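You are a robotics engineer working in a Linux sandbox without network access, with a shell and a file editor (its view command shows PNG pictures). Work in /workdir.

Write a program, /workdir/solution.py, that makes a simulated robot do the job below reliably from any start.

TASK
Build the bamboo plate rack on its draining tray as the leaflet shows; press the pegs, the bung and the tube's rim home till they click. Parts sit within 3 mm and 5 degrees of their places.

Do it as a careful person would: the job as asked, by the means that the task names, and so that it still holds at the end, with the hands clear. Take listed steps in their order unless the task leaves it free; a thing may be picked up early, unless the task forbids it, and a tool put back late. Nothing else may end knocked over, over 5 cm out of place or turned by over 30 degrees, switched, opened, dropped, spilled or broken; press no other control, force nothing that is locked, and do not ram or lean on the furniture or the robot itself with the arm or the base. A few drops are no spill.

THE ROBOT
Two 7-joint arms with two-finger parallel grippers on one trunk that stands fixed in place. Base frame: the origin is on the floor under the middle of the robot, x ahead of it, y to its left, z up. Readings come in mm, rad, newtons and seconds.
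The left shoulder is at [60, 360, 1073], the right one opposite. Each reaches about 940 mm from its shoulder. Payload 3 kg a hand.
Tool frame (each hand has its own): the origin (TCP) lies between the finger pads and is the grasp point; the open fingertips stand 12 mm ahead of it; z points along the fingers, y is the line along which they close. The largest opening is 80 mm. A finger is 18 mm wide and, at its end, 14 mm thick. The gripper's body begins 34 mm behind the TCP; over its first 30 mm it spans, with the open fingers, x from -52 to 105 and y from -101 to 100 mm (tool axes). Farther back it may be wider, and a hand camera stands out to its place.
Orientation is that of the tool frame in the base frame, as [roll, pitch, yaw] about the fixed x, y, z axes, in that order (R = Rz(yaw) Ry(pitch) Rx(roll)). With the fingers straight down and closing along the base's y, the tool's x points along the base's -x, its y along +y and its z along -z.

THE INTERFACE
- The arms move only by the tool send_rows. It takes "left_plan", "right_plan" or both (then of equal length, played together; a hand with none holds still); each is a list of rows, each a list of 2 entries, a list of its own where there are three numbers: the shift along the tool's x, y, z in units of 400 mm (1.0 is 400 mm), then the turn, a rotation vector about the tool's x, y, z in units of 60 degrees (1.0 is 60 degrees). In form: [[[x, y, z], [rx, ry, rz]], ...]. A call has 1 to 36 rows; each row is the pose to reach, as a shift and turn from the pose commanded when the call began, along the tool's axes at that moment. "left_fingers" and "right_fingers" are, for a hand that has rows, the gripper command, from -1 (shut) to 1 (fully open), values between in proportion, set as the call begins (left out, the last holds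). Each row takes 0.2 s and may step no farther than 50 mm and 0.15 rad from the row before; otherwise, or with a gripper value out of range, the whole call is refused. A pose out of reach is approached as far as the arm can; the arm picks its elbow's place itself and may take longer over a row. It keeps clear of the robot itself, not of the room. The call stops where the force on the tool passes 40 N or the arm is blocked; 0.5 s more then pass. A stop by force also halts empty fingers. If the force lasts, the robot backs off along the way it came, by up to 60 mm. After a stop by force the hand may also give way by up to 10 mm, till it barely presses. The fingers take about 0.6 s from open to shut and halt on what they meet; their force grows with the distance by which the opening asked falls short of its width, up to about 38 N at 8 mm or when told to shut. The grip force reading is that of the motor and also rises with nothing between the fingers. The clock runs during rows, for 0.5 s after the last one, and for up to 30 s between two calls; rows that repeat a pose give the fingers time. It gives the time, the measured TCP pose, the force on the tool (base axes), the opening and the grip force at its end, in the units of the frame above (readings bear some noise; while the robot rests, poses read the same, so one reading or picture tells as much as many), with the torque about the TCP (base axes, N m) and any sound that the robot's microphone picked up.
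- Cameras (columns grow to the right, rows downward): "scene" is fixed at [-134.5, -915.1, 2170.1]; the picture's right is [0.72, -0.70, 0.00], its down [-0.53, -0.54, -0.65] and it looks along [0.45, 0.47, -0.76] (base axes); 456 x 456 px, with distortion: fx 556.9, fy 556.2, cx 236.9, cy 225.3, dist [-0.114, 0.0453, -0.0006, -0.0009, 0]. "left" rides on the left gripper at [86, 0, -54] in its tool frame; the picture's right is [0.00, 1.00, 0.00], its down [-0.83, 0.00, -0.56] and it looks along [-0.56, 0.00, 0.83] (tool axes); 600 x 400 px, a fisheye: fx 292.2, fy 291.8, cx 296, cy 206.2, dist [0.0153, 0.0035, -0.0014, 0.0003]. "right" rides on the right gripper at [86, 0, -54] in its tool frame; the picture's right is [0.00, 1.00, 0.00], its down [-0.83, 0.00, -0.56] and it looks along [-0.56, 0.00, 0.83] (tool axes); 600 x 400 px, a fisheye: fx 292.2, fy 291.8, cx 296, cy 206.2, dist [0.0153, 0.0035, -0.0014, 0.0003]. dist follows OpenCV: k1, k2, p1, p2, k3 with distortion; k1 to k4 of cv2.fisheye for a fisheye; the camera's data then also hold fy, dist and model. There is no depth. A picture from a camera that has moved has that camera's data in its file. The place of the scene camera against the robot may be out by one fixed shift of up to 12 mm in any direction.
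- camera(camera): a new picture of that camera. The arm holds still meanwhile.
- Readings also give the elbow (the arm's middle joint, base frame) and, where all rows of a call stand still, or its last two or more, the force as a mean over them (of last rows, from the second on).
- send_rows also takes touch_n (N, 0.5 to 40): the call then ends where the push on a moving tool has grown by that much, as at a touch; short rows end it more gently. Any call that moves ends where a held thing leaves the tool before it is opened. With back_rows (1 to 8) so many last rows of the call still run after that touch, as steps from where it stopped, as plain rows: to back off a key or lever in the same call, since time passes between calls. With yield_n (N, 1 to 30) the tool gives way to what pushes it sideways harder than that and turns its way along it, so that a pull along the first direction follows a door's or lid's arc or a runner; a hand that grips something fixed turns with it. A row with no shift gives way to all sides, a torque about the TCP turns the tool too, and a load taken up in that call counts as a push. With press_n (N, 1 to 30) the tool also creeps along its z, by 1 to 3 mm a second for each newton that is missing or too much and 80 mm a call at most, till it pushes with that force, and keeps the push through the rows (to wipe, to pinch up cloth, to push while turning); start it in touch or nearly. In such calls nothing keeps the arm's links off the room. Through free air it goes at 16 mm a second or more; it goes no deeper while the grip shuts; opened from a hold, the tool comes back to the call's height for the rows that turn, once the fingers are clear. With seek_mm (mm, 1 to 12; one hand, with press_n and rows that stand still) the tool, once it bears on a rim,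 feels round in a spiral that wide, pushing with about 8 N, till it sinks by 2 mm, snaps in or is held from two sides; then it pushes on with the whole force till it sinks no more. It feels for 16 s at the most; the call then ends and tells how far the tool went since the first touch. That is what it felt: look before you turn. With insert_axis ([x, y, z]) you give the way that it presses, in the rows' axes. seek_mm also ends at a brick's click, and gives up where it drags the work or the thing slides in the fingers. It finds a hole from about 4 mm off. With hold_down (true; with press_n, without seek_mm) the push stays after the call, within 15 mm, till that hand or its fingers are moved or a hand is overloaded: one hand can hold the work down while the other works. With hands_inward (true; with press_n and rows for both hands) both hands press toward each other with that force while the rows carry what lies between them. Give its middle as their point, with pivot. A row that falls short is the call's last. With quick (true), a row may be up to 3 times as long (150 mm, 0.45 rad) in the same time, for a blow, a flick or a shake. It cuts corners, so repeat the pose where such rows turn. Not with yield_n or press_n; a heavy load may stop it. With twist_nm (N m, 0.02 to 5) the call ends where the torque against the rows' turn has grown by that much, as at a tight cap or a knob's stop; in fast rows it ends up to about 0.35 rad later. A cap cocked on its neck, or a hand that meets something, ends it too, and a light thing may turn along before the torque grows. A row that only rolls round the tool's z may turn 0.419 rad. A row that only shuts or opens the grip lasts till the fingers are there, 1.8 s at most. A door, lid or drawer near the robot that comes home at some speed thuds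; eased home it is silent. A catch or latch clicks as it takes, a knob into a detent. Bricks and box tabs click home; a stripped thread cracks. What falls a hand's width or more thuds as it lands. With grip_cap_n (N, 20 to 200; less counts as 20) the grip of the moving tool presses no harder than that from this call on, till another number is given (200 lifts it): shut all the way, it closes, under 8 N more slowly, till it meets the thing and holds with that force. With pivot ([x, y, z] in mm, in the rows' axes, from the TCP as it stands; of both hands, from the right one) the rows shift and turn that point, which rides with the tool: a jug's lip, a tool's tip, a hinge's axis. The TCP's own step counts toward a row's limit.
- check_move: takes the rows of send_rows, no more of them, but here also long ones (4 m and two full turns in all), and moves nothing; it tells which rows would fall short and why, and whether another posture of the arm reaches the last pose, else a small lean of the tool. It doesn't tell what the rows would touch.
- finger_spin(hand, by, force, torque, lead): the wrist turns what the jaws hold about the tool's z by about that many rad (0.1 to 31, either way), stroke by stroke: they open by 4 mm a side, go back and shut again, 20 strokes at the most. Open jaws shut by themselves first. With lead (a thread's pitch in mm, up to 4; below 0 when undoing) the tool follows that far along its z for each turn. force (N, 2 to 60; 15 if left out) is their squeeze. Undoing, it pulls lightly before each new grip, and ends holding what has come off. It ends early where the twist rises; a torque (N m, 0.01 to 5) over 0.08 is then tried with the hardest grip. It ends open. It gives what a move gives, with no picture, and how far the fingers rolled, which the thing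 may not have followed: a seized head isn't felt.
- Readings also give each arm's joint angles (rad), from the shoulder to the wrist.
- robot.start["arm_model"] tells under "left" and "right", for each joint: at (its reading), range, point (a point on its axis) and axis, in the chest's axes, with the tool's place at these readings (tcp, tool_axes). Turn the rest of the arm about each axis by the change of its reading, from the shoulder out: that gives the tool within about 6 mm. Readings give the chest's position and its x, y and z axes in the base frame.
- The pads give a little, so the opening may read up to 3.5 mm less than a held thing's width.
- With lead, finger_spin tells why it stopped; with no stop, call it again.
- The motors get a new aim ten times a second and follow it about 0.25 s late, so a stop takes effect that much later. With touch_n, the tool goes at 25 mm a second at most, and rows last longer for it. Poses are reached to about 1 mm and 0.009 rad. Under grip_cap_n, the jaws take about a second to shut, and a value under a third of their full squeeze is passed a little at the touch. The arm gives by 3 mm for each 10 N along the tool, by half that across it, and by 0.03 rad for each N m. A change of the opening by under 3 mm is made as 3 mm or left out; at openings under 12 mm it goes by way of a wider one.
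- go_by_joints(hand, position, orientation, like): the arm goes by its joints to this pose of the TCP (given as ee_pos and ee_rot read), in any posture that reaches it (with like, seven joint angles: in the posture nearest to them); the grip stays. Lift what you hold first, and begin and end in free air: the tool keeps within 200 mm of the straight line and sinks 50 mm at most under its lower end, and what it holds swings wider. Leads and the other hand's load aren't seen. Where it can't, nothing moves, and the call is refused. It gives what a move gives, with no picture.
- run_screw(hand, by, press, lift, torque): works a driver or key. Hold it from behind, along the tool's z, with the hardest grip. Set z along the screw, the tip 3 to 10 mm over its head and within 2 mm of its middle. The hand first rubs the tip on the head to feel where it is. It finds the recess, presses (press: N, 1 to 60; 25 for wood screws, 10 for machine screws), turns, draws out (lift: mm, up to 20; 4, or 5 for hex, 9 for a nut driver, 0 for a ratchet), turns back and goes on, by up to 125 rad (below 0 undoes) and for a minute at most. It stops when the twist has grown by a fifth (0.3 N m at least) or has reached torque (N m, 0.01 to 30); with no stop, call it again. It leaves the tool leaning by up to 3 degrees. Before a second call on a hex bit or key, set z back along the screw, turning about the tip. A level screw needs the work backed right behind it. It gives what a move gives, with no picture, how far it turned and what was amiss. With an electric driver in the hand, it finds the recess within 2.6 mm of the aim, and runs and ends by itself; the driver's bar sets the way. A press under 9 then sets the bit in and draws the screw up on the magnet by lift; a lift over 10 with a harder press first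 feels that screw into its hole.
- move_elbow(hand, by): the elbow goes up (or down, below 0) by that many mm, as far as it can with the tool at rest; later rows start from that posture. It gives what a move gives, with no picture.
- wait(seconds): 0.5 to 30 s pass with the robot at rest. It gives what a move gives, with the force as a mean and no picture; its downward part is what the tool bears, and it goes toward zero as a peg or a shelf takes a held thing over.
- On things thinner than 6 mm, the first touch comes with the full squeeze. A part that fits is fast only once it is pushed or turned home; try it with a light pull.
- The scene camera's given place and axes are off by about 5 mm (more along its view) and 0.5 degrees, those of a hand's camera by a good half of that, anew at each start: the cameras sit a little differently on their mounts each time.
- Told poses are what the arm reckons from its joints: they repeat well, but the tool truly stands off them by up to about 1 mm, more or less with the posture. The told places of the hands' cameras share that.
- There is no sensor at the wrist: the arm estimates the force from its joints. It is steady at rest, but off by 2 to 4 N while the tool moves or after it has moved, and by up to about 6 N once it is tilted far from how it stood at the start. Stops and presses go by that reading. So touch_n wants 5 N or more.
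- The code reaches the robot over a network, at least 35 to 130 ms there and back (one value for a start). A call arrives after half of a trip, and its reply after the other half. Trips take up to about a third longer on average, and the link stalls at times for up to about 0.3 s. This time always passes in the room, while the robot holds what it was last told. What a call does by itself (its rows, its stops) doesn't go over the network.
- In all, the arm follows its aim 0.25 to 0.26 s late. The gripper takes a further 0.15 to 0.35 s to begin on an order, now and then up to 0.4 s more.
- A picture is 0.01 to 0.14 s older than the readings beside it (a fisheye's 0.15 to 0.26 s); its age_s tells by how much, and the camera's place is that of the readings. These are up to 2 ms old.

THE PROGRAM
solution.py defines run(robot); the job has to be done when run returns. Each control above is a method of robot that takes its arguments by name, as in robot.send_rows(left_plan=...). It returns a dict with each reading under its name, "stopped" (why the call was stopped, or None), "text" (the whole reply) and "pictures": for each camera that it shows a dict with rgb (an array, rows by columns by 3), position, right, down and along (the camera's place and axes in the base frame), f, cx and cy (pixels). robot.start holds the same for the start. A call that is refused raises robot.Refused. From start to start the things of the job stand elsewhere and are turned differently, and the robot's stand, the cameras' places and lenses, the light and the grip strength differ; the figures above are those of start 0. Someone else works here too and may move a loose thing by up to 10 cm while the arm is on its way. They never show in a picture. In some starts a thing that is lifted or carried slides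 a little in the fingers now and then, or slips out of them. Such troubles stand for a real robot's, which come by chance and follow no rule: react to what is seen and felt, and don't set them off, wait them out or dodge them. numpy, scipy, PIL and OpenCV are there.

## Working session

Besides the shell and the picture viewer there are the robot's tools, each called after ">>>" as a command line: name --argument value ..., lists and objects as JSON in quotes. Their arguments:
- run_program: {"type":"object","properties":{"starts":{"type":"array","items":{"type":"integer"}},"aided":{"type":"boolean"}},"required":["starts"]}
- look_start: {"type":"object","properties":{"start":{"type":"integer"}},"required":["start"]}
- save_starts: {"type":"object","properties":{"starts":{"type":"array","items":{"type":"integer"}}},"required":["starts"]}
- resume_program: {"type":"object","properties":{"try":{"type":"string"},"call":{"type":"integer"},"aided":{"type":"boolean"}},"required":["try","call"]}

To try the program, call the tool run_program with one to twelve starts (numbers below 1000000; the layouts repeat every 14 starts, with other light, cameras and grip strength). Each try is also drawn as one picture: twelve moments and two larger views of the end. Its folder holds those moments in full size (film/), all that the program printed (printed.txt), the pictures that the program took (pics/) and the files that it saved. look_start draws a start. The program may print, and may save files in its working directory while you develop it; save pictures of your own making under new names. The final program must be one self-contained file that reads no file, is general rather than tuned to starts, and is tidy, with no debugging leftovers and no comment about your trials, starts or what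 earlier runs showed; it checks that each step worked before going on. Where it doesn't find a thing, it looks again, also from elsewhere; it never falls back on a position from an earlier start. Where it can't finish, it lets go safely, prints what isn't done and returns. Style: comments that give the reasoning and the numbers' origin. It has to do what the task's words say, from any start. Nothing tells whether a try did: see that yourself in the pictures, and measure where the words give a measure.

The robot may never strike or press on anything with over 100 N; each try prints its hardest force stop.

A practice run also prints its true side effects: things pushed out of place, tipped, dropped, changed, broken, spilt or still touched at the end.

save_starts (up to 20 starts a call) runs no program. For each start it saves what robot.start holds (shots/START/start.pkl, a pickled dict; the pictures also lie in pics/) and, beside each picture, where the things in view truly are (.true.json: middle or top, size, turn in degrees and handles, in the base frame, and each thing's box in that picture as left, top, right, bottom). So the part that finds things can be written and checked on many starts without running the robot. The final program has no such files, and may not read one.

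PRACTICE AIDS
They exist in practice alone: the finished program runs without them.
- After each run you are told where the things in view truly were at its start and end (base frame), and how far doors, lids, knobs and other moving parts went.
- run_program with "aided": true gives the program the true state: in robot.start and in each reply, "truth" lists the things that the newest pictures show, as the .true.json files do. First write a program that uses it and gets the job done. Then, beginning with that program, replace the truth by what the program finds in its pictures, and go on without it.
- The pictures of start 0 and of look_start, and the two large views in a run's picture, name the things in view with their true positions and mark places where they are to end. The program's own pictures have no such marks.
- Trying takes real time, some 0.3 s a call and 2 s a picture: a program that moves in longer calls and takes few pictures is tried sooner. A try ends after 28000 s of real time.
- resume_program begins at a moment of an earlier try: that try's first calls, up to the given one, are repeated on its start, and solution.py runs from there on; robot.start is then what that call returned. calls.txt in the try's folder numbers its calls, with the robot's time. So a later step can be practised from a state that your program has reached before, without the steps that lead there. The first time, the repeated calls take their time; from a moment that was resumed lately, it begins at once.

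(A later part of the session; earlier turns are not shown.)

```bash
cd /workdir && sed -n 295,442p src/f_job.py
```

```text
        large, slid = part.kind in BARS + ("tube", "rim"), abs(self.slid) > 1.8
        slides = (0, 5, 10, 15) if large else (0,)
        swings = (0, -6, 6, -12, 12) if large or (part.kind == "peg" and slid) else (0,)
        # With less than 15 mm of it left between the pads, a peg may lean toward either of them as well.
        dangles = part.kind == "peg" and self.slid > 15
        leans = (0, -4, 4, -8, 8) if dangles else (0,)
        play = 2.0 if dangles else 0.7, 2.0 if part.kind in BARS or slid else 1.0, 0.7
        guesses = [Guess(raised(tool @ pose_of(pitch=swing, roll=lean) @ inverse(self.hold), -slide),
                         lambda: [pinched(part, tool, play), swaying(picture)], (8, 4, 3),
                         0.04 * np.count_nonzero([slide, swing, lean]))
                   for slide, swing, lean in itertools.product(slides, swings, leans)]
        share = best_fit([picture], part, self.scene, guesses, enough=0.8 if part.kind in BARS else np.inf)
        note("held", part.kind, share, miss_of(part.pose, guesses[0].pose), picture)
        if share < 0.5:  # a guess can fit that well by chance
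            part.pose = guesses[0].pose

    def sight(self, picture, seat):
        """Fit the held part and its seat in one picture, so that the camera's errors cancel."""
        part = self.load
        before = part.pose, seat.pose  # dev
        loose = (2.0, 2.0, 2.0) if part.kind in BARS else (2.0, 2.0, 0.3)
        unknowns = [swaying(picture), Unknown(part, loose, 1.0, pose_of(part.pose[:3, 3]))]
        unknowns += [lying_flat(thing, 1.0, 0.5) for thing in seat.lineage()[1:]]
        fit([picture], unknowns, self.scene, (8, 4, 3, 2.5))
        note("sight", part.kind, miss_of(part.pose, before[0]), miss_of(seat.pose, before[1]),
             agreement([picture], part, self.scene), agreement([picture], self.tray, self.scene), picture)

    def looks_seated(self, arm, part):
        """Whether a picture shows a part in the place where it was let go; if so, its pose is refined."""
        picture, place = arm.picture(), part.local.copy()
        self.refit([picture], self.tray)
        unknowns = [swaying(picture), lying_flat(self.tray, 3, 2), lying_flat(part, 1.5, 1, 1.5, 1.5)]
        fit([picture], unknowns, self.scene, (6, 3, 2.5))
        share, seen = agreement([picture], part, self.scene)[0], inverse(place) @ part.local
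        off = np.linalg.norm(apply(seen, part.shape.points) - part.shape.points, axis=1).max()
        note("placed", part.kind, off, miss_of(part.local, place), share, picture)
        seated = share >= 0.35 and off <= 4
        part.local = place @ pose_of((*seen[:2, 3], 0), yaw_of(seen)) if seated else place
        return seated

    # -- handling -------------------------------------------------------------

    def grasp(self, arm, tool, width):
        self.go(arm, arm.line(arm.aim, raised(tool, 32), step=10))
        self.feel(arm, arm.line(arm.aim, tool, step=4), touch_n=10)
        if np.linalg.norm((arm.tool - tool)[:3, 3]) > 3:
            raise Trouble("something is in the way of the fingers")
        arm.set_fingers(0)
        note("gripped", arm.gap, miss_of(arm.tool, tool))
        if not width - 3.5 < arm.gap < width + 2:  # the pads give by up to 3.5 mm
            arm.set_fingers(min(width + 16, FULL_OPENING))
            raise Trouble("the fingers did not close on what they should")

    def take(self, part, plan):
        arm = plan.arm
        if arm.twisted:
            self.park(arm)
        with arm.trying(part.pose @ plan.pick @ plan.hold) as tool:
            self.travel(arm, raised(tool, LOOK_HEIGHT), plan.width + GRIPS[part.kind].play)
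            self.still_there(arm, part)
            self.grasp(arm, part.pose @ plan.pick @ plan.hold, plan.width)
        part.pose = part.pose @ plan.pick
        part.attach(arm)
        self.load, self.load_gap, self.hold, self.slid = part, arm.gap, inverse(part.local), 0.0

    def tool_for(self, plan, height, askew=0.0):
        """The tool pose that holds the load this high above where it is to be let go."""
        return raised(release_pose(plan.goal), height) @ pose_of(yaw=askew) @ plan.put @ inverse(self.load.local)

    def height_over(self, plan):
        return (self.load.pose - release_pose(plan.goal) @ plan.put)[2, 3]

    def let_go(self, plan):
        part, self.load = self.load, None
        part.attach(plan.goal.parent)
        part.pose = plan.goal.pose
        plan.arm.set_fingers(plan.width + GRIPS[part.kind].play)
        self.rise(plan.arm, LOOK_HEIGHT)

    def set_down(self, plan):
        """Lower the load till it touches the table."""
        arm = plan.arm
        with arm.trying(self.tool_for(plan, 0)):
            self.travel(arm, self.tool_for(plan, 24))
            self.refit_load(arm.picture())
            self.feel(arm, arm.line(arm.aim, self.tool_for(plan, 4), step=3)
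                      + arm.line(self.tool_for(plan, 4), self.tool_for(plan, -10), step=1.2), touch_n=6)
        note("down", self.load.kind, self.height_over(plan), miss_of(self.load.pose, plan.goal.pose))
        self.let_go(plan)

    def viewpoint(self, plan):
        """A pose beside the seat from which a picture tells most about both the load and the seat."""
        arm, part, seat = plan.arm, self.load, plan.goal
        # The arm ignores turns under half a degree, so a bar arrives turned by more and is then turned true.
        above = self.tool_for(plan, approach_height(part.kind), askew=1.5 * (part.kind in BARS))
        views = [shifted(above, 30 * (seat.pose @ pose_of(yaw=angle))[:3, 0])
                 for angle in ((90, 270) if part.kind in BARS else range(0, 360, 45))]
        costs = []
        for view, room, reach in zip(views, self.room_on(arm, views), arm.posture(np.array(views))[0]):
            picture, load = arm.last_picture.foreseen(view), Thing(part.kind, view @ part.local)
            scene = self.all_but(part) + [load]
            doubts = (doubt(picture, pinched(load, view), scene, load.pose[:3, 3]),
                      doubt(picture, lying_flat(seat.parent, 3, 1), scene, seat.pose[:3, 3]))
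            note("   view", doubts, room, reach)
            costs.append(np.log(np.hypot(*doubts)) - min(room, HEADROOM) / 10 - min(reach, 30) / 20)
        return views[np.argmin(costs)]

    def take_aim(self, plan):
        """Find how the load sits in the fingers, and how its seat lies to it; tells whether that held good."""
        arm, part, seat = plan.arm, self.load, plan.goal
        self.travel(arm, self.viewpoint(plan))
        picture = arm.picture()
        if not self.refit([picture], self.tray):
            raise Trouble("the tray is not where it was", self.tray)
        self.refit_load(picture)
        self.sight(picture, seat)
        # The height in the fingers is known better from the grasp than from a picture, unless the part has slid.
        slide = (arm.tool @ inverse(self.hold) @ pose_of(part.shape.middle))[2, 3] - part.middle[2]
        if abs(slide) < 3:
            part.pose = raised(part.pose, slide)
        entry = GRIPS[part.kind].entry
        high, low = (shifted(self.tool_for(plan, height), sounding_offset(seat))
                     for height in (approach_height(part.kind), entry + 8))
        self.go(arm, arm.line(arm.aim, high, step=12))
        if part.kind not in BARS:  # these fit more tightly, so they get a nearer look
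            if self.feel(arm, arm.line(arm.aim, low, step=4), settle=2, touch_n=10):
                note("early", part.kind, self.height_over(plan))
                return not self.has_slid(self.height_over(plan) - entry)
            self.sight(arm.picture(), seat)
        return True

    def tap(self, plan, offset):
        """Lower the load till it touches, this far off the seat's middle; returns its height."""
        arm, entry = plan.arm, GRIPS[self.load.kind].entry
        above = shifted(self.tool_for(plan, entry + 3), offset)
        clear = raised(arm.aim, max(above[2, 3] - arm.aim[2, 3], 0))
        if not self.feel(arm, arm.line(arm.aim, clear, 4) + arm.line(clear, above, 4), settle=1, touch_n=12):
            arm.aim = arm.tool  # what the joints' friction has left undone is added to the next rows
            self.feel(arm, arm.line(above, raised(above, -entry - 7), step=1.1), touch_n=7)
        note("tap", self.load.kind, self.height_over(plan), offset[:2], (self.load.pose - release_pose(plan.goal) @ plan.put)[:2, 3])
        return self.height_over(plan)

    def has_slid(self, above):
        """Take in that the load touched this much higher than it should; tells whether that calls for a new look."""
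        slide = max(above, -2 - max(self.slid, 0))  # nothing slides up, so it must have missed what it was to touch
        self.load.pose, self.hold = raised(self.load.pose, -slide), raised(self.hold, slide)
        self.slid += slide
        return abs(above) > 1.8
```

>>> run_program --starts '[67,70]'

```text
start 67: the program ran to its end; ended at 1018 s after 432 calls; force stops 1, the hardest at 40 N; side effects: none; picture: runs/046_start67/film.png
truly, at the start (base frame, mm): draining tray middle [766.0, -76.0, 751.0], turned 174.0 degrees; rack foot middle [650.0, 157.0, 752.0], turned 53.0 degrees; rack rail middle [841.0, 336.0, 751.0], turned -177.0 degrees; rack foot middle [809.0, 220.0, 752.0], turned -33.0 degrees; rack rail middle [674.0, 420.0, 751.0], turned 15.0 degrees; drain sieve middle [684.0, -437.0, 744.0], turned 36.0 degrees; chopstick tube middle [771.0, -439.0, 792.0], turned -71.0 degrees; rack peg middle [610.0, -285.0, 784.0], turned -74.0 degrees; rack peg middle [652.0, -273.0, 784.0], turned -74.0 degrees; rack peg middle [694.0, -261.0, 784.0], turned -74.0 degrees; rack peg middle [737.0, -249.0, 784.0], turned -74.0 degrees; rack peg middle [779.0, -237.0, 784.0], turned -74.0 degrees; rack peg middle [622.0, -328.0, 784.0], turned -74.0 degrees; rack peg middle [664.0, -316.0, 784.0], turned -74.0 degrees; rack peg middle [706.0, -303.0, 784.0], turned -74.0 degrees; rack peg middle [749.0, -291.0, 784.0], turned -74.0 degrees
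truly, at the end (base frame, mm): draining tray middle [726.0, -91.0, 751.0], turned 175.0 degrees; rack foot middle [858.0, -103.0, 756.0], turned 85.0 degrees; rack rail middle [766.0, -57.0, 765.0], turned 175.0 degrees; rack foot middle [667.0, -87.0, 756.0], turned -95.0 degrees; rack rail middle [759.0, -132.0, 765.0], turned 175.0 degrees; chopstick tube middle [602.0, -115.0, 805.0], turned -72.0 degrees; rack peg middle [831.0, -138.0, 804.0], turned -81.0 degrees; rack peg middle [802.0, -60.0, 804.0], turned -80.0 degrees; rack peg middle [766.0, -57.0, 804.0], turned -80.0 degrees; rack peg middle [730.0, -54.0, 804.0], turned -80.0 degrees; rack peg middle [694.0, -51.0, 804.0], turned -95.0 degrees; rack peg middle [837.0, -63.0, 804.0], turned -50.0 degrees; rack peg middle [795.0, -135.0, 804.0], turned -80.0 degrees; rack peg middle [759.0, -132.0, 804.0], turned -79.0 degrees; rack peg middle [723.0, -129.0, 804.0], turned -79.0 degrees; rack peg middle [687.0, -126.0, 804.0], turned -80.0 degrees
The rack is built.

start 70: the program ran to its end; ended at 987 s after 414 calls; force stops 0; side effects: none; picture: runs/046_start70/film.png
truly, at the start (base frame, mm): draining tray middle [781.0, -101.0, 751.0], turned -109.0 degrees; rack foot middle [652.0, 159.0, 752.0], turned -179.0 degrees; rack rail middle [743.0, 415.0, 751.0], turned 12.0 degrees; rack foot middle [771.0, 211.0, 752.0], turned 169.0 degrees; rack rail middle [684.0, 320.0, 751.0], turned -165.0 degrees; drain sieve middle [923.0, -425.0, 744.0], turned 175.0 degrees; chopstick tube middle [851.0, -526.0, 792.0], turned 49.0 degrees; rack peg middle [651.0, -349.0, 784.0], turned -82.0 degrees; rack peg middle [694.0, -343.0, 784.0], turned -82.0 degrees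; rack peg middle [738.0, -336.0, 784.0], turned -82.0 degrees; rack peg middle [781.0, -330.0, 784.0], turned -82.0 degrees; rack peg middle [825.0, -323.0, 784.0], turned -82.0 degrees; rack peg middle [657.0, -393.0, 784.0], turned -82.0 degrees; rack peg middle [701.0, -386.0, 784.0], turned -82.0 degrees; rack peg middle [744.0, -380.0, 784.0], turned -82.0 degrees; rack peg middle [788.0, -373.0, 784.0], turned -82.0 degrees
truly, at the end (base frame, mm): draining tray middle [782.0, -100.0, 751.0], turned -109.0 degrees; rack foot middle [826.0, 27.0, 756.0], turned 161.0 degrees; rack rail middle [758.0, -51.0, 765.0], turned -109.0 degrees; rack foot middle [763.0, -155.0, 756.0], turned 161.0 degrees; rack rail middle [831.0, -77.0, 765.0], turned -109.0 degrees; drain sieve middle [775.0, -227.0, 748.0], turned -39.0 degrees; chopstick tube middle [774.0, -226.0, 805.0], turned 46.0 degrees; rack peg middle [854.0, -9.0, 804.0], turned -4.0 degrees; rack peg middle [842.0, -43.0, 804.0], turned -49.0 degrees; rack peg middle [831.0, -77.0, 804.0], turned -64.0 degrees; rack peg middle [747.0, -85.0, 804.0], turned -78.0 degrees; rack peg middle [735.0, -119.0, 804.0], turned -79.0 degrees; rack peg middle [782.0, 17.0, 804.0], turned -79.0 degrees; rack peg middle [770.0, -17.0, 804.0], turned -78.0 degrees; rack peg middle [758.0, -51.0, 804.0], turned -79.0 degrees; rack peg middle [819.0, -111.0, 804.0], turned -79.0 degrees
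The rack is built.
```

```bash
cd /workdir && ./st 046 | sed -E 's/ poke-?[01]\.[0-9]+//g; s/ \([0-9. ]+\)//g' | cut -c1-1500; grep -n -i "force\|stop" runs/046_start67/calls.txt | head; cat st; cat lg
```

```text
046_start67 pull left [-45.4  -12.16   0.  ] [-40.   -93.5   19.98] | buR 7.1 2.3 !24 | foR SLID-15.34 3.7 1.8 poke6.12 ~0.12 | foL <foot slip> {[731.49 22.36 760.89] [ 0.13 -0.04 0.99] pic106} | foL -0.3 poke6.44 ~0.24 | raL SLID-6.25 -0.2 | raL 0.7 | pe*3 | peR 21.5 11.9 5.5 !15 | pe*6 | siR -0.4 | tuR 0.5 | riR 2.0 !24
046_start70 buR 7.7 7.0 7.7 8.5 2.4 !24 | foL 0.3 | foL 2.4 2.2 poke7.00 ~0.90 | raL>rest down-0.65 | raR 0.4 | raL 0.5 | pe*1 | peR 11.9 11.0 ~4.90 !15 | pe*2 | peR 11.7 10.4 ~1.10 !15 | pe*1 | peR 11.9 10.5 ~0.90 !15 | peR 11.9 8.0 !15 | peR 11.8 10.4 ~0.89 !15 | pe*1 | siR -0.3 | tuR 0.8 | riR 1.8 !24
#!/usr/bin/env python3
"""one line per run: taps per part, troubles"""
import sys,glob,re
for a in sys.argv[1:]:
  for f in sorted(glob.glob(f'/workdir/runs/{a}*/log.txt')):
    out=[];cur=None
    for l in open(f):
        w=l.split()
        if not w: continue
        if w[0]=='plan': cur=[w[1][:2]+w[2][0].upper()+('' if l.strip().endswith('True') else '>rest')]; out.append(cur)
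        elif cur is None: 
            if w[0] in('TROUBLE','pull'): out.append([l.strip()[:60]])
        elif w[0]=='tap': cur.append('%.1f'%float(w[2]))
        elif w[0]=='pressed' and w[4]!='0': cur.append('!%s'%w[2])
        elif w[0]=='pressed' and w[1] in('sieve','foot','rail'): cur.append('poke'+w[3])
        elif w[0]=='sought': cur.append('~'+w[2])
        elif w[0]=='DROP': cur.append('DROP')
        elif w[0]=='poked': cur.append('poke'+w[1])
        elif w[0]=='down': cur.append('down'+w[2])
        elif w[0]=='placed': cur.append('(%.1f %s)'%(float(w[2]),w[-2]))
        elif w[0]=='held' and abs(float(re.sub(r'[\[\](]',' ',l).split()[5]))>3.5: cur.append('SLID'+re.sub(r'[\[\](]',' ',l).split()[5])
        elif w[0]=='TROUBLE': cur.append('<'+' '.join(w[1:])+'>')
        elif w[0]=='found': cur.append('{'+re.sub(r'\s+',' ',('' if 'False' not in l else 'LOST ')+l[l.index('['):].strip())+'}')
        elif w[0]=='pull': cur.append('PULL')
        elif w[0]=="drag": cur.append("DRAG"+re.sub(r"\s+"," ",l[4:].strip()))
        elif w[0]=='Traceback': cur.append('CRASH')
    print(f.split('/')[-2],re.sub(r'( \| pe[LR] 1[12]\.\d [4-7]\.\d !15)+',lambda m:' | pe*%d'%m.group(0).count('pe'),' | '.join(' '.join(c) for c in out).replace(' slipped out of the fingers',' slip').replace('the ','')))
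#!/bin/sh
# compact log of a run
grep -v '^   #.*gap[0-9.]* $' /workdir/runs/$1*/log.txt | sed 's/^[^:]*log.txt://; s/stopped in row/row/; s/ ([a-z]* hand)//; s/  */ /g; s/\[ /[/g' | cut -c1-${2:-210}
```

```bash
cd /workdir && ./lg 046_start67 190 | grep -n -i -B8 -A10 "force\|early" | cut -c1-190 | head -90
```

```text
(no output)
```

```bash
cd /workdir && grep -n "stopped" runs/046_start67/log.txt | grep -v "touch" | cut -c1-220 | head -20; tail -5 runs/046_start67/calls.txt | cut -c1-200; cat tmp/log.py | head -60
```

```text
123:   #86 t228.8 send r n4 {'seek_mm': 4, 'press_n': 8} p[863.7 -43.  782.6] F[ 0.  -2.2 -0.8] q3=0.20 gap10.1 the right went: [-0.2, -4.6, -5.8] | stops so far: 1, the hardest at 40 N | stopped in row 4 (right hand): t
140:   #96 t256.8 send l n20  p[717.4 -29.1 794.8] F[-1.5  0.8  0.3] q3=-0.15 gap0.0 stops so far: 1, the hardest at 40 N | stopped in row 18 (left hand): the held thing left the tool; the commanded pose is now the measu
197:   #130 t339.5 send l n4 {'seek_mm': 4, 'press_n': 8} p[ 663.9 -150.1  782.1] F[-1.5  1.   0.9] q3=-0.01 gap0.0 the left went: [-1.1, 1.8, -5.9] | stops so far: 1, the hardest at 40 N | stopped in row 4 (left hand): 
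428 1007.9 s send_rows
429 1010.4 s send_rows
430 1011.8 s send_rows
431 1013.2 s send_rows
432 1017.9 s send_rows


# ---- development logging (not part of the final program) ----
import pickle, traceback
np.set_printoptions(precision=2, suppress=True, linewidth=200, legacy='1.25')
_log = open("log.txt", "w"); _shots = []; _job = []
def _fmt(w):
    if isinstance(w, (tuple, list)): return "(" + " ".join(_fmt(x) for x in w) + ")"
    if isinstance(w, (float, np.floating)): return "%.2f" % w
    if isinstance(w, Thing): return w.kind
    if isinstance(w, Picture): return "pic%d" % w.number
    return str(w)
def _state():
    job = _job[0]
    return [(t.kind, t.pose, job.scene.index(t.parent) if t.parent in job.scene else (t.parent.side if isinstance(t.parent, Arm) else None)) for t in job.scene]
def note(*words):
    print(" ".join(_fmt(w) for w in words), file=_log, flush=True)
    for w in words:
        if isinstance(w, Picture):
            _shots.append(dict(what=words[0], kind=_fmt(words[1]), number=w.number, tool=w.tool, gap=w.gap_, mount=w.mount.local.copy(), sway=w.sway.local.copy(), scene=_state(),
                               mounts={a.side: a.mount.local.copy() for a in _job[0].arms}, table=_job[0].table, working=getattr(_job[0].working, 'side', None),
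                               columns={_job[0].scene.index(t): c for t, c in _job[0].columns.items() if t in _job[0].scene}))
_call, _count = Link.call, [0]
def _logged(self, name, **a):
    try: r = _call(self, name, **a)
    except Exception as e:
        print("   REFUSED", name, e, file=_log, flush=True); raise
    _count[0] += 1
    if name != "camera":
        side = a.get("hand") or ("left" if "left_plan" in a else "right")
        extra = {k: v for k, v in a.items() if "plan" not in k and k not in ("insert_axis", "position", "orientation", "like")}
        keys = ("mean force", "allow a turn", "time", "_ee_", "_ft_", "_finger_gap", "_grasp_force", "_joint", "_elbow", "chest")
        text = " | ".join(l for l in r["text"].splitlines() if not any(k in l.split(":")[0] for k in keys))
        text = text.replace("the force on the tool changed by as much as was asked; the commanded pose now lies on the row's line, as far along as the tool got", "TOUCH")
        text = text.replace("it sank and bears again, or is held from two sides; the commanded pose is now the measured one", "SANK").replace("tool went since the first touch", "went")
        extra = {k.replace(side + "_", ""): (round(v, 2) if isinstance(v, float) else v) for k, v in extra.items()}
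        print("   #%d t%.1f %s %s n%d %s p%s F%s q3=%.2f gap%.1f %s" % (_count[0], r["time"], name[:4], side[0], len(a.get(side + "_plan", [])), extra or "",
              np.round(r[side + "_ee_pos"], 1), np.round(r[side + "_ft_force"], 1), r[side + "_joint angles"][2], r[side + "_finger_gap"], text), file=_log, flush=True)
    return r
Link.call = _logged
_picture = Arm.picture
def _numbered(self):
    p = _picture(self); p.number = _count[0]; p.gap_ = self.gap; return p
Arm.picture = _numbered
_init = Job.__init__
def _keep(self, robot):
    _init(self, robot); _job.append(self)
Job.__init__ = _keep
_run = run
def run(robot):
    try: _run(robot)
    except Exception:
        traceback.print_exc(file=_log); print("CRASH", traceback.format_exc()[-300:])
    finally:
        _log.flush(); pickle.dump(_shots, open("shots.pkl", "wb"))
```

```bash
cd /workdir && sed -n 78,160p runs/046_start67/log.txt | sed 's/stops so far: 1, the hardest at 40 N/S1/; s/  */ /g; s/\[ /[/g' | grep -v "view" | cut -c1-230
```

```text
 #58 t157.0 send r n12 {'touch_n': 15} p[608.3 -29. 766.7] F[0.5 -2.3 -0.1] q3=-0.24 gap20.5 stopped in row 7 (right hand): TOUCH
pressed bung 15 2.17 0
 #59 t160.0 send r n17 {'touch_n': 24} p[608. -29.3 765.4] F[0.6 -1.5 0.4] q3=-0.24 gap20.5 heard: snap | stopped in row 12 (right hand): TOUCH
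pressed bung 24 0.87 1
 #60 t162.0 send r n5 {'fingers': -0.05} p[608. -29.3 765.4] F[0.8 -1.2 0.7] q3=-0.24 gap37.6 
 #61 t163.4 send r n4 p[607.8 -29.4 810.7] F[0.7 -2. -0.5] q3=-0.26 gap37.6 
plan foot right 1.85 [53.85 0. 0. ] [85.49 0. -12. ] [-62. 0. 20.] [860.17 -100.37 755.5 ] [-0. 0. 1.] True
 #62 t173.7 send r n20 {'fingers': -0.05} p[612.9 105.9 804.9] F[-0.3 -2.1 0.9] q3=-0.07 gap37.6 
 fits foot ((0.95 99.23))
refit foot True ([2.92 -1.03 0. ] [-0. -0. -0.08]) pic63
 #64 t174.9 send r n2 p[615.5 107.3 792.4] F[-1. -1.8 1.3] q3=-0.07 gap37.6 
 #65 t177.3 send r n9 {'touch_n': 10} p[615.5 107.4 760.2] F[1.2 -1.5 -0.3] q3=-0.07 gap37.6 
 #66 t179.7 send r n5 {'fingers': -1.0} p[615.3 107.5 759.9] F[1.2 -1.9 -1. ] q3=-0.07 gap19.4 
gripped 19.40 ([0.16 0.02 0.1 ] [-0.09 -0. 0.17])
 #67 t185.0 send r n20 p[810.4 -143.6 802.1] F[0.7 -2.4 -3.1] q3=-0.04 gap19.2 
 #68 t186.6 send r n5 p[823.4 -160.3 794. ] F[2.5 -1.6 -1. ] q3=-0.03 gap19.2 
 fits tray ((1.00 71.47))
refit tray True ([1.54 -0.35 -0. ] [-0. -0. -0.]) pic69
 fits foot ((0.22 27.22) (0.27 29.21) (0.14 28.11) (0.11 27.62) (0.33 33.82) (0.56 37.84) (0.53 39.70) (0.97 37.49))
held foot 0.97 ([-3.09 -1.1 -15.34] [0.01 8.19 -0.01]) pic69
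sight foot ([0.5 -0.16 -0.68] [0.12 0.08 0.02]) ([-0.05 0.09 0. ] [-0. -0. 0.01]) (0.97 36.10) (1.00 73.47) pic69
 #70 t188.4 send r n3 p[847.4 -163. 801.8] F[0.3 -2. -1.4] q3=0.07 gap19.2 
 #71 t190.6 send r n8 {'touch_n': 12} p[847.2 -163.6 780. ] F[0.6 -1.7 0.4] q3=0.08 gap19.2 
 #72 t193.4 send r n12 {'touch_n': 7} p[847.6 -163.4 775.3] F[1.3 -2.9 0.9] q3=0.08 gap19.2 stopped in row 11 (right hand): TOUCH
tap foot 3.71 [0. 0.] [0.34 -0.01]
 #73 t194.8 send r n4 {'touch_n': 12} p[846.4 -161.9 779.9] F[1.3 -2.9 -3.1] q3=0.07 gap19.2 
 #74 t197.4 send r n12 {'touch_n': 7} p[846.7 -163.1 773.1] F[1.4 -1.5 1. ] q3=0.08 gap19.2 stopped in row 10 (right hand): TOUCH
tap foot 1.77 [-0.55 0.51] [-0.35 0.35]
 #75 t199.4 send r n5 {'fingers': -0.05} p[846.8 -162.9 773.2] F[0. -1. -0.9] q3=0.07 gap38.2 
 #76 t200.9 send r n4 p[846.4 -163.1 818.5] F[0.8 -2.7 -1.9] q3=0.08 gap38.2 
 fits tray ((0.96 120.78))
refit tray True ([0.55 0.17 0. ] [0. 0. -0.16]) pic77
placed foot 0.98 ([0.17 0.04 0.42] [-0.38 -0.32 -0.29]) 0.83 pic77
 #78 t206.3 send r n20 {'fingers': -1.0} p[857.5 -161.5 806.6] F[1.8 -2.8 0.4] q3=0.18 gap0.0 
 #79 t207.3 send r n2 {'fingers': -1.0} p[857.2 -162. 806.5] F[1.5 -2.3 -0.6] q3=0.18 gap0.0 
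 #80 t212.0 send r n20 {'touch_n': 8} p[857.4 -162.3 783. ] F[0.2 -3. -0.2] q3=0.18 gap0.0 
 #81 t213.9 send r n8 {'touch_n': 8} p[857.9 -161.8 782.9] F[0.2 -3.3 -0.1] q3=0.18 gap0.0 stopped in row 7 (right hand): TOUCH
pressed foot 8 1.04 0
 #82 t215.4 send r n4 p[856.9 -161.6 827.8] F[-0.7 -1.8 -0.2] q3=0.20 gap0.0 
 #83 t218.7 send r n13 {'fingers': -1.0} p[863.3 -38.5 806.8] F[1.6 -2.6 -0.1] q3=0.19 gap0.0 
 #84 t223.3 send r n20 {'touch_n': 8} p[864.2 -38. 788.5] F[-1. -3.6 7.2] q3=0.19 gap0.0 
 #85 t224.5 send r n7 {'touch_n': 8} p[864.2 -37.9 788.6] F[1. -2.7 0.2] q3=0.20 gap0.0 stopped in row 3 (right hand): TOUCH
pressed foot 8 6.12 0
 #86 t228.8 send r n4 {'seek_mm': 4, 'press_n': 8} p[863.7 -43. 782.6] F[0. -2.2 -0.8] q3=0.20 gap10.1 the right went: [-0.2, -4.6, -5.8] | S1 | stopped in row 4 (right hand): the force on the tool passed its limit at 40 N (the re
sought foot 0.12
 #87 t230.8 send r n7 {'touch_n': 8} p[863.8 -43. 782.6] F[-1.5 -1.9 0.9] q3=0.20 gap0.0 S1 | stopped in row 7 (right hand): TOUCH
pressed foot 8 0.12 0
 #88 t232.2 send r n4 p[863.2 -43.1 827.5] F[0.3 -3.6 -0.3] q3=0.22 gap0.0 S1
plan foot left 0.01 [-32.9 0. 0. ] [-94.57 -0. -0. ] [0. 0. 20.] [666.71 -85.06 755.5 ] [0. -0. 1.] True
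 #89 t238.1 send r n20 p[773.4 -246.9 900.3] F[-0.3 -1.1 -1.3] q3=0.17 gap0.0 S1
 #90 t242.5 send r n19 p[660.5 -499.6 991.2] F[0.4 -0.7 -1.4] q3=-0.20 gap0.0 S1
 #91 t246.8 send l n17 {'fingers': -0.05} p[808. 220.9 805.2] F[0.1 0.2 0.3] q3=-0.29 gap37.8 S1
 fits foot ((0.78 127.09) (0.77 127.09))
refit foot True ([-0.24 -0.67 -0. ] [-0. 0. 0.01]) pic92
 #93 t248.0 send l n2 p[807.3 220.3 792.2] F[-1.8 0.9 0.6] q3=-0.29 gap37.8 S1
 #94 t250.4 send l n9 {'touch_n': 10} p[807.6 220.4 760.7] F[-0.8 0.9 0.1] q3=-0.27 gap37.8 S1
 #95 t252.4 send l n5 {'fingers': -1.0} p[807.4 220.5 760.3] F[-1.3 0.7 0.2] q3=-0.27 gap19.4 S1
gripped 19.40 ([0.53 0.49 -0.3 ] [0.03 -0.11 -0.08])
 #96 t256.8 send l n20 p[717.4 -29.1 794.8] F[-1.5 0.8 0.3] q3=-0.15 gap0.0 S1 | stopped in row 18 (left hand): the held thing left the tool; the commanded pose is now the measured one
SLIPPED foot [716.98 -29.7 752.01]
TROUBLE the foot slipped out of the fingers
 #97 t258.2 send l n4 p[717. -29.1 840. ] F[-1.3 1.3 -1.1] q3=-0.15 gap0.0 S1
 #98 t263.5 send l n20 {'fingers': 1.0} p[726.3 -29.7 910.2] F[-0.5 -0.6 -0.2] q3=0.23 gap80.0 S1
 #99 t265.7 send l n8 {'fingers': 1.0} p[727. -30. 909.7] F[-2. 1.8 1.1] q3=0.13 gap80.0 S1
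 #101 t268.0 send l n8 {'fingers': 1.0} p[647.5 90.4 909.5] F[-2. 1.4 0.4] q3=0.02 gap80.0 S1
 #103 t270.4 send l n8 {'fingers': 1.0} p[556.7 -29.4 910.6] F[-0.9 0.6 1. ] q3=-0.01 gap80.0 S1
 #105 t272.8 send l n8 {'fingers': 1.0} p[646.9 -149.6 909.9] F[-2.2 0.9 0.7] q3=0.14 gap80.0 S1
 fits tray ((0.90 730.31))
refit tray True ([1.56 2.64 0. ] [0. -0. -0.16]) pic106
 trace foot 0.98 [731.36 22.89 760.97] [0.3 -0.94 0.15]
 fits foot ((0.75 383.27) (0.75 381.91) (0.34 407.66) (0.42 383.57) (0.34 396.56) (0.62 366.63) (0.65 366.57) (0.40 368.66) (0.52 402.26) (0.51 389.84) (0.49 406.94) (0.74 385.28))
 fits foot ((0.43 325.64) (0.40 365.18) (0.41 340.02) (0.44 366.14) (0.75 383.30) (0.00 283.28))
 votes ()
found foot ((foot True)) [731.49 22.36 760.89] [0.13 -0.04 0.99] pic106
plan foot left 0.25 [-72.87 -7.29 -2.36] [-94.72 -0. -0. ] [-62. 0. 20.] [664.96 -87.41 755.5 ] [0. -0. 1.] True
```

```bash
cd /workdir && sed -n '123p;197p' runs/046_start67/log.txt | cut -c1-700; grep -h "seek_mm" runs/04[0-6]*/log.txt | grep -c . ; grep -h "seek_mm" runs/0[3-4]*/log.txt | grep "passed its limit" | cut -c1-200
```

```text
   #86 t228.8 send r n4 {'seek_mm': 4, 'press_n': 8} p[863.7 -43.  782.6] F[ 0.  -2.2 -0.8] q3=0.20 gap10.1 the right went: [-0.2, -4.6, -5.8] | stops so far: 1, the hardest at 40 N | stopped in row 4 (right hand): the force on the tool passed its limit at 40 N (the readings are from after the stop); the commanded pose is now the measured one
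   #130 t339.5 send l n4 {'seek_mm': 4, 'press_n': 8} p[ 663.9 -150.1  782.1] F[-1.5  1.   0.9] q3=-0.01 gap0.0 the left went: [-1.1, 1.8, -5.9] | stops so far: 1, the hardest at 40 N | stopped in row 4 (left hand): SANK
33
   #86 t228.8 send r n4 {'seek_mm': 4, 'press_n': 8} p[863.7 -43.  782.6] F[ 0.  -2.2 -0.8] q3=0.20 gap10.1 the right went: [-0.2, -4.6, -5.8] | stops so far: 1, the hardest at 40 N | stopped in row 4
```

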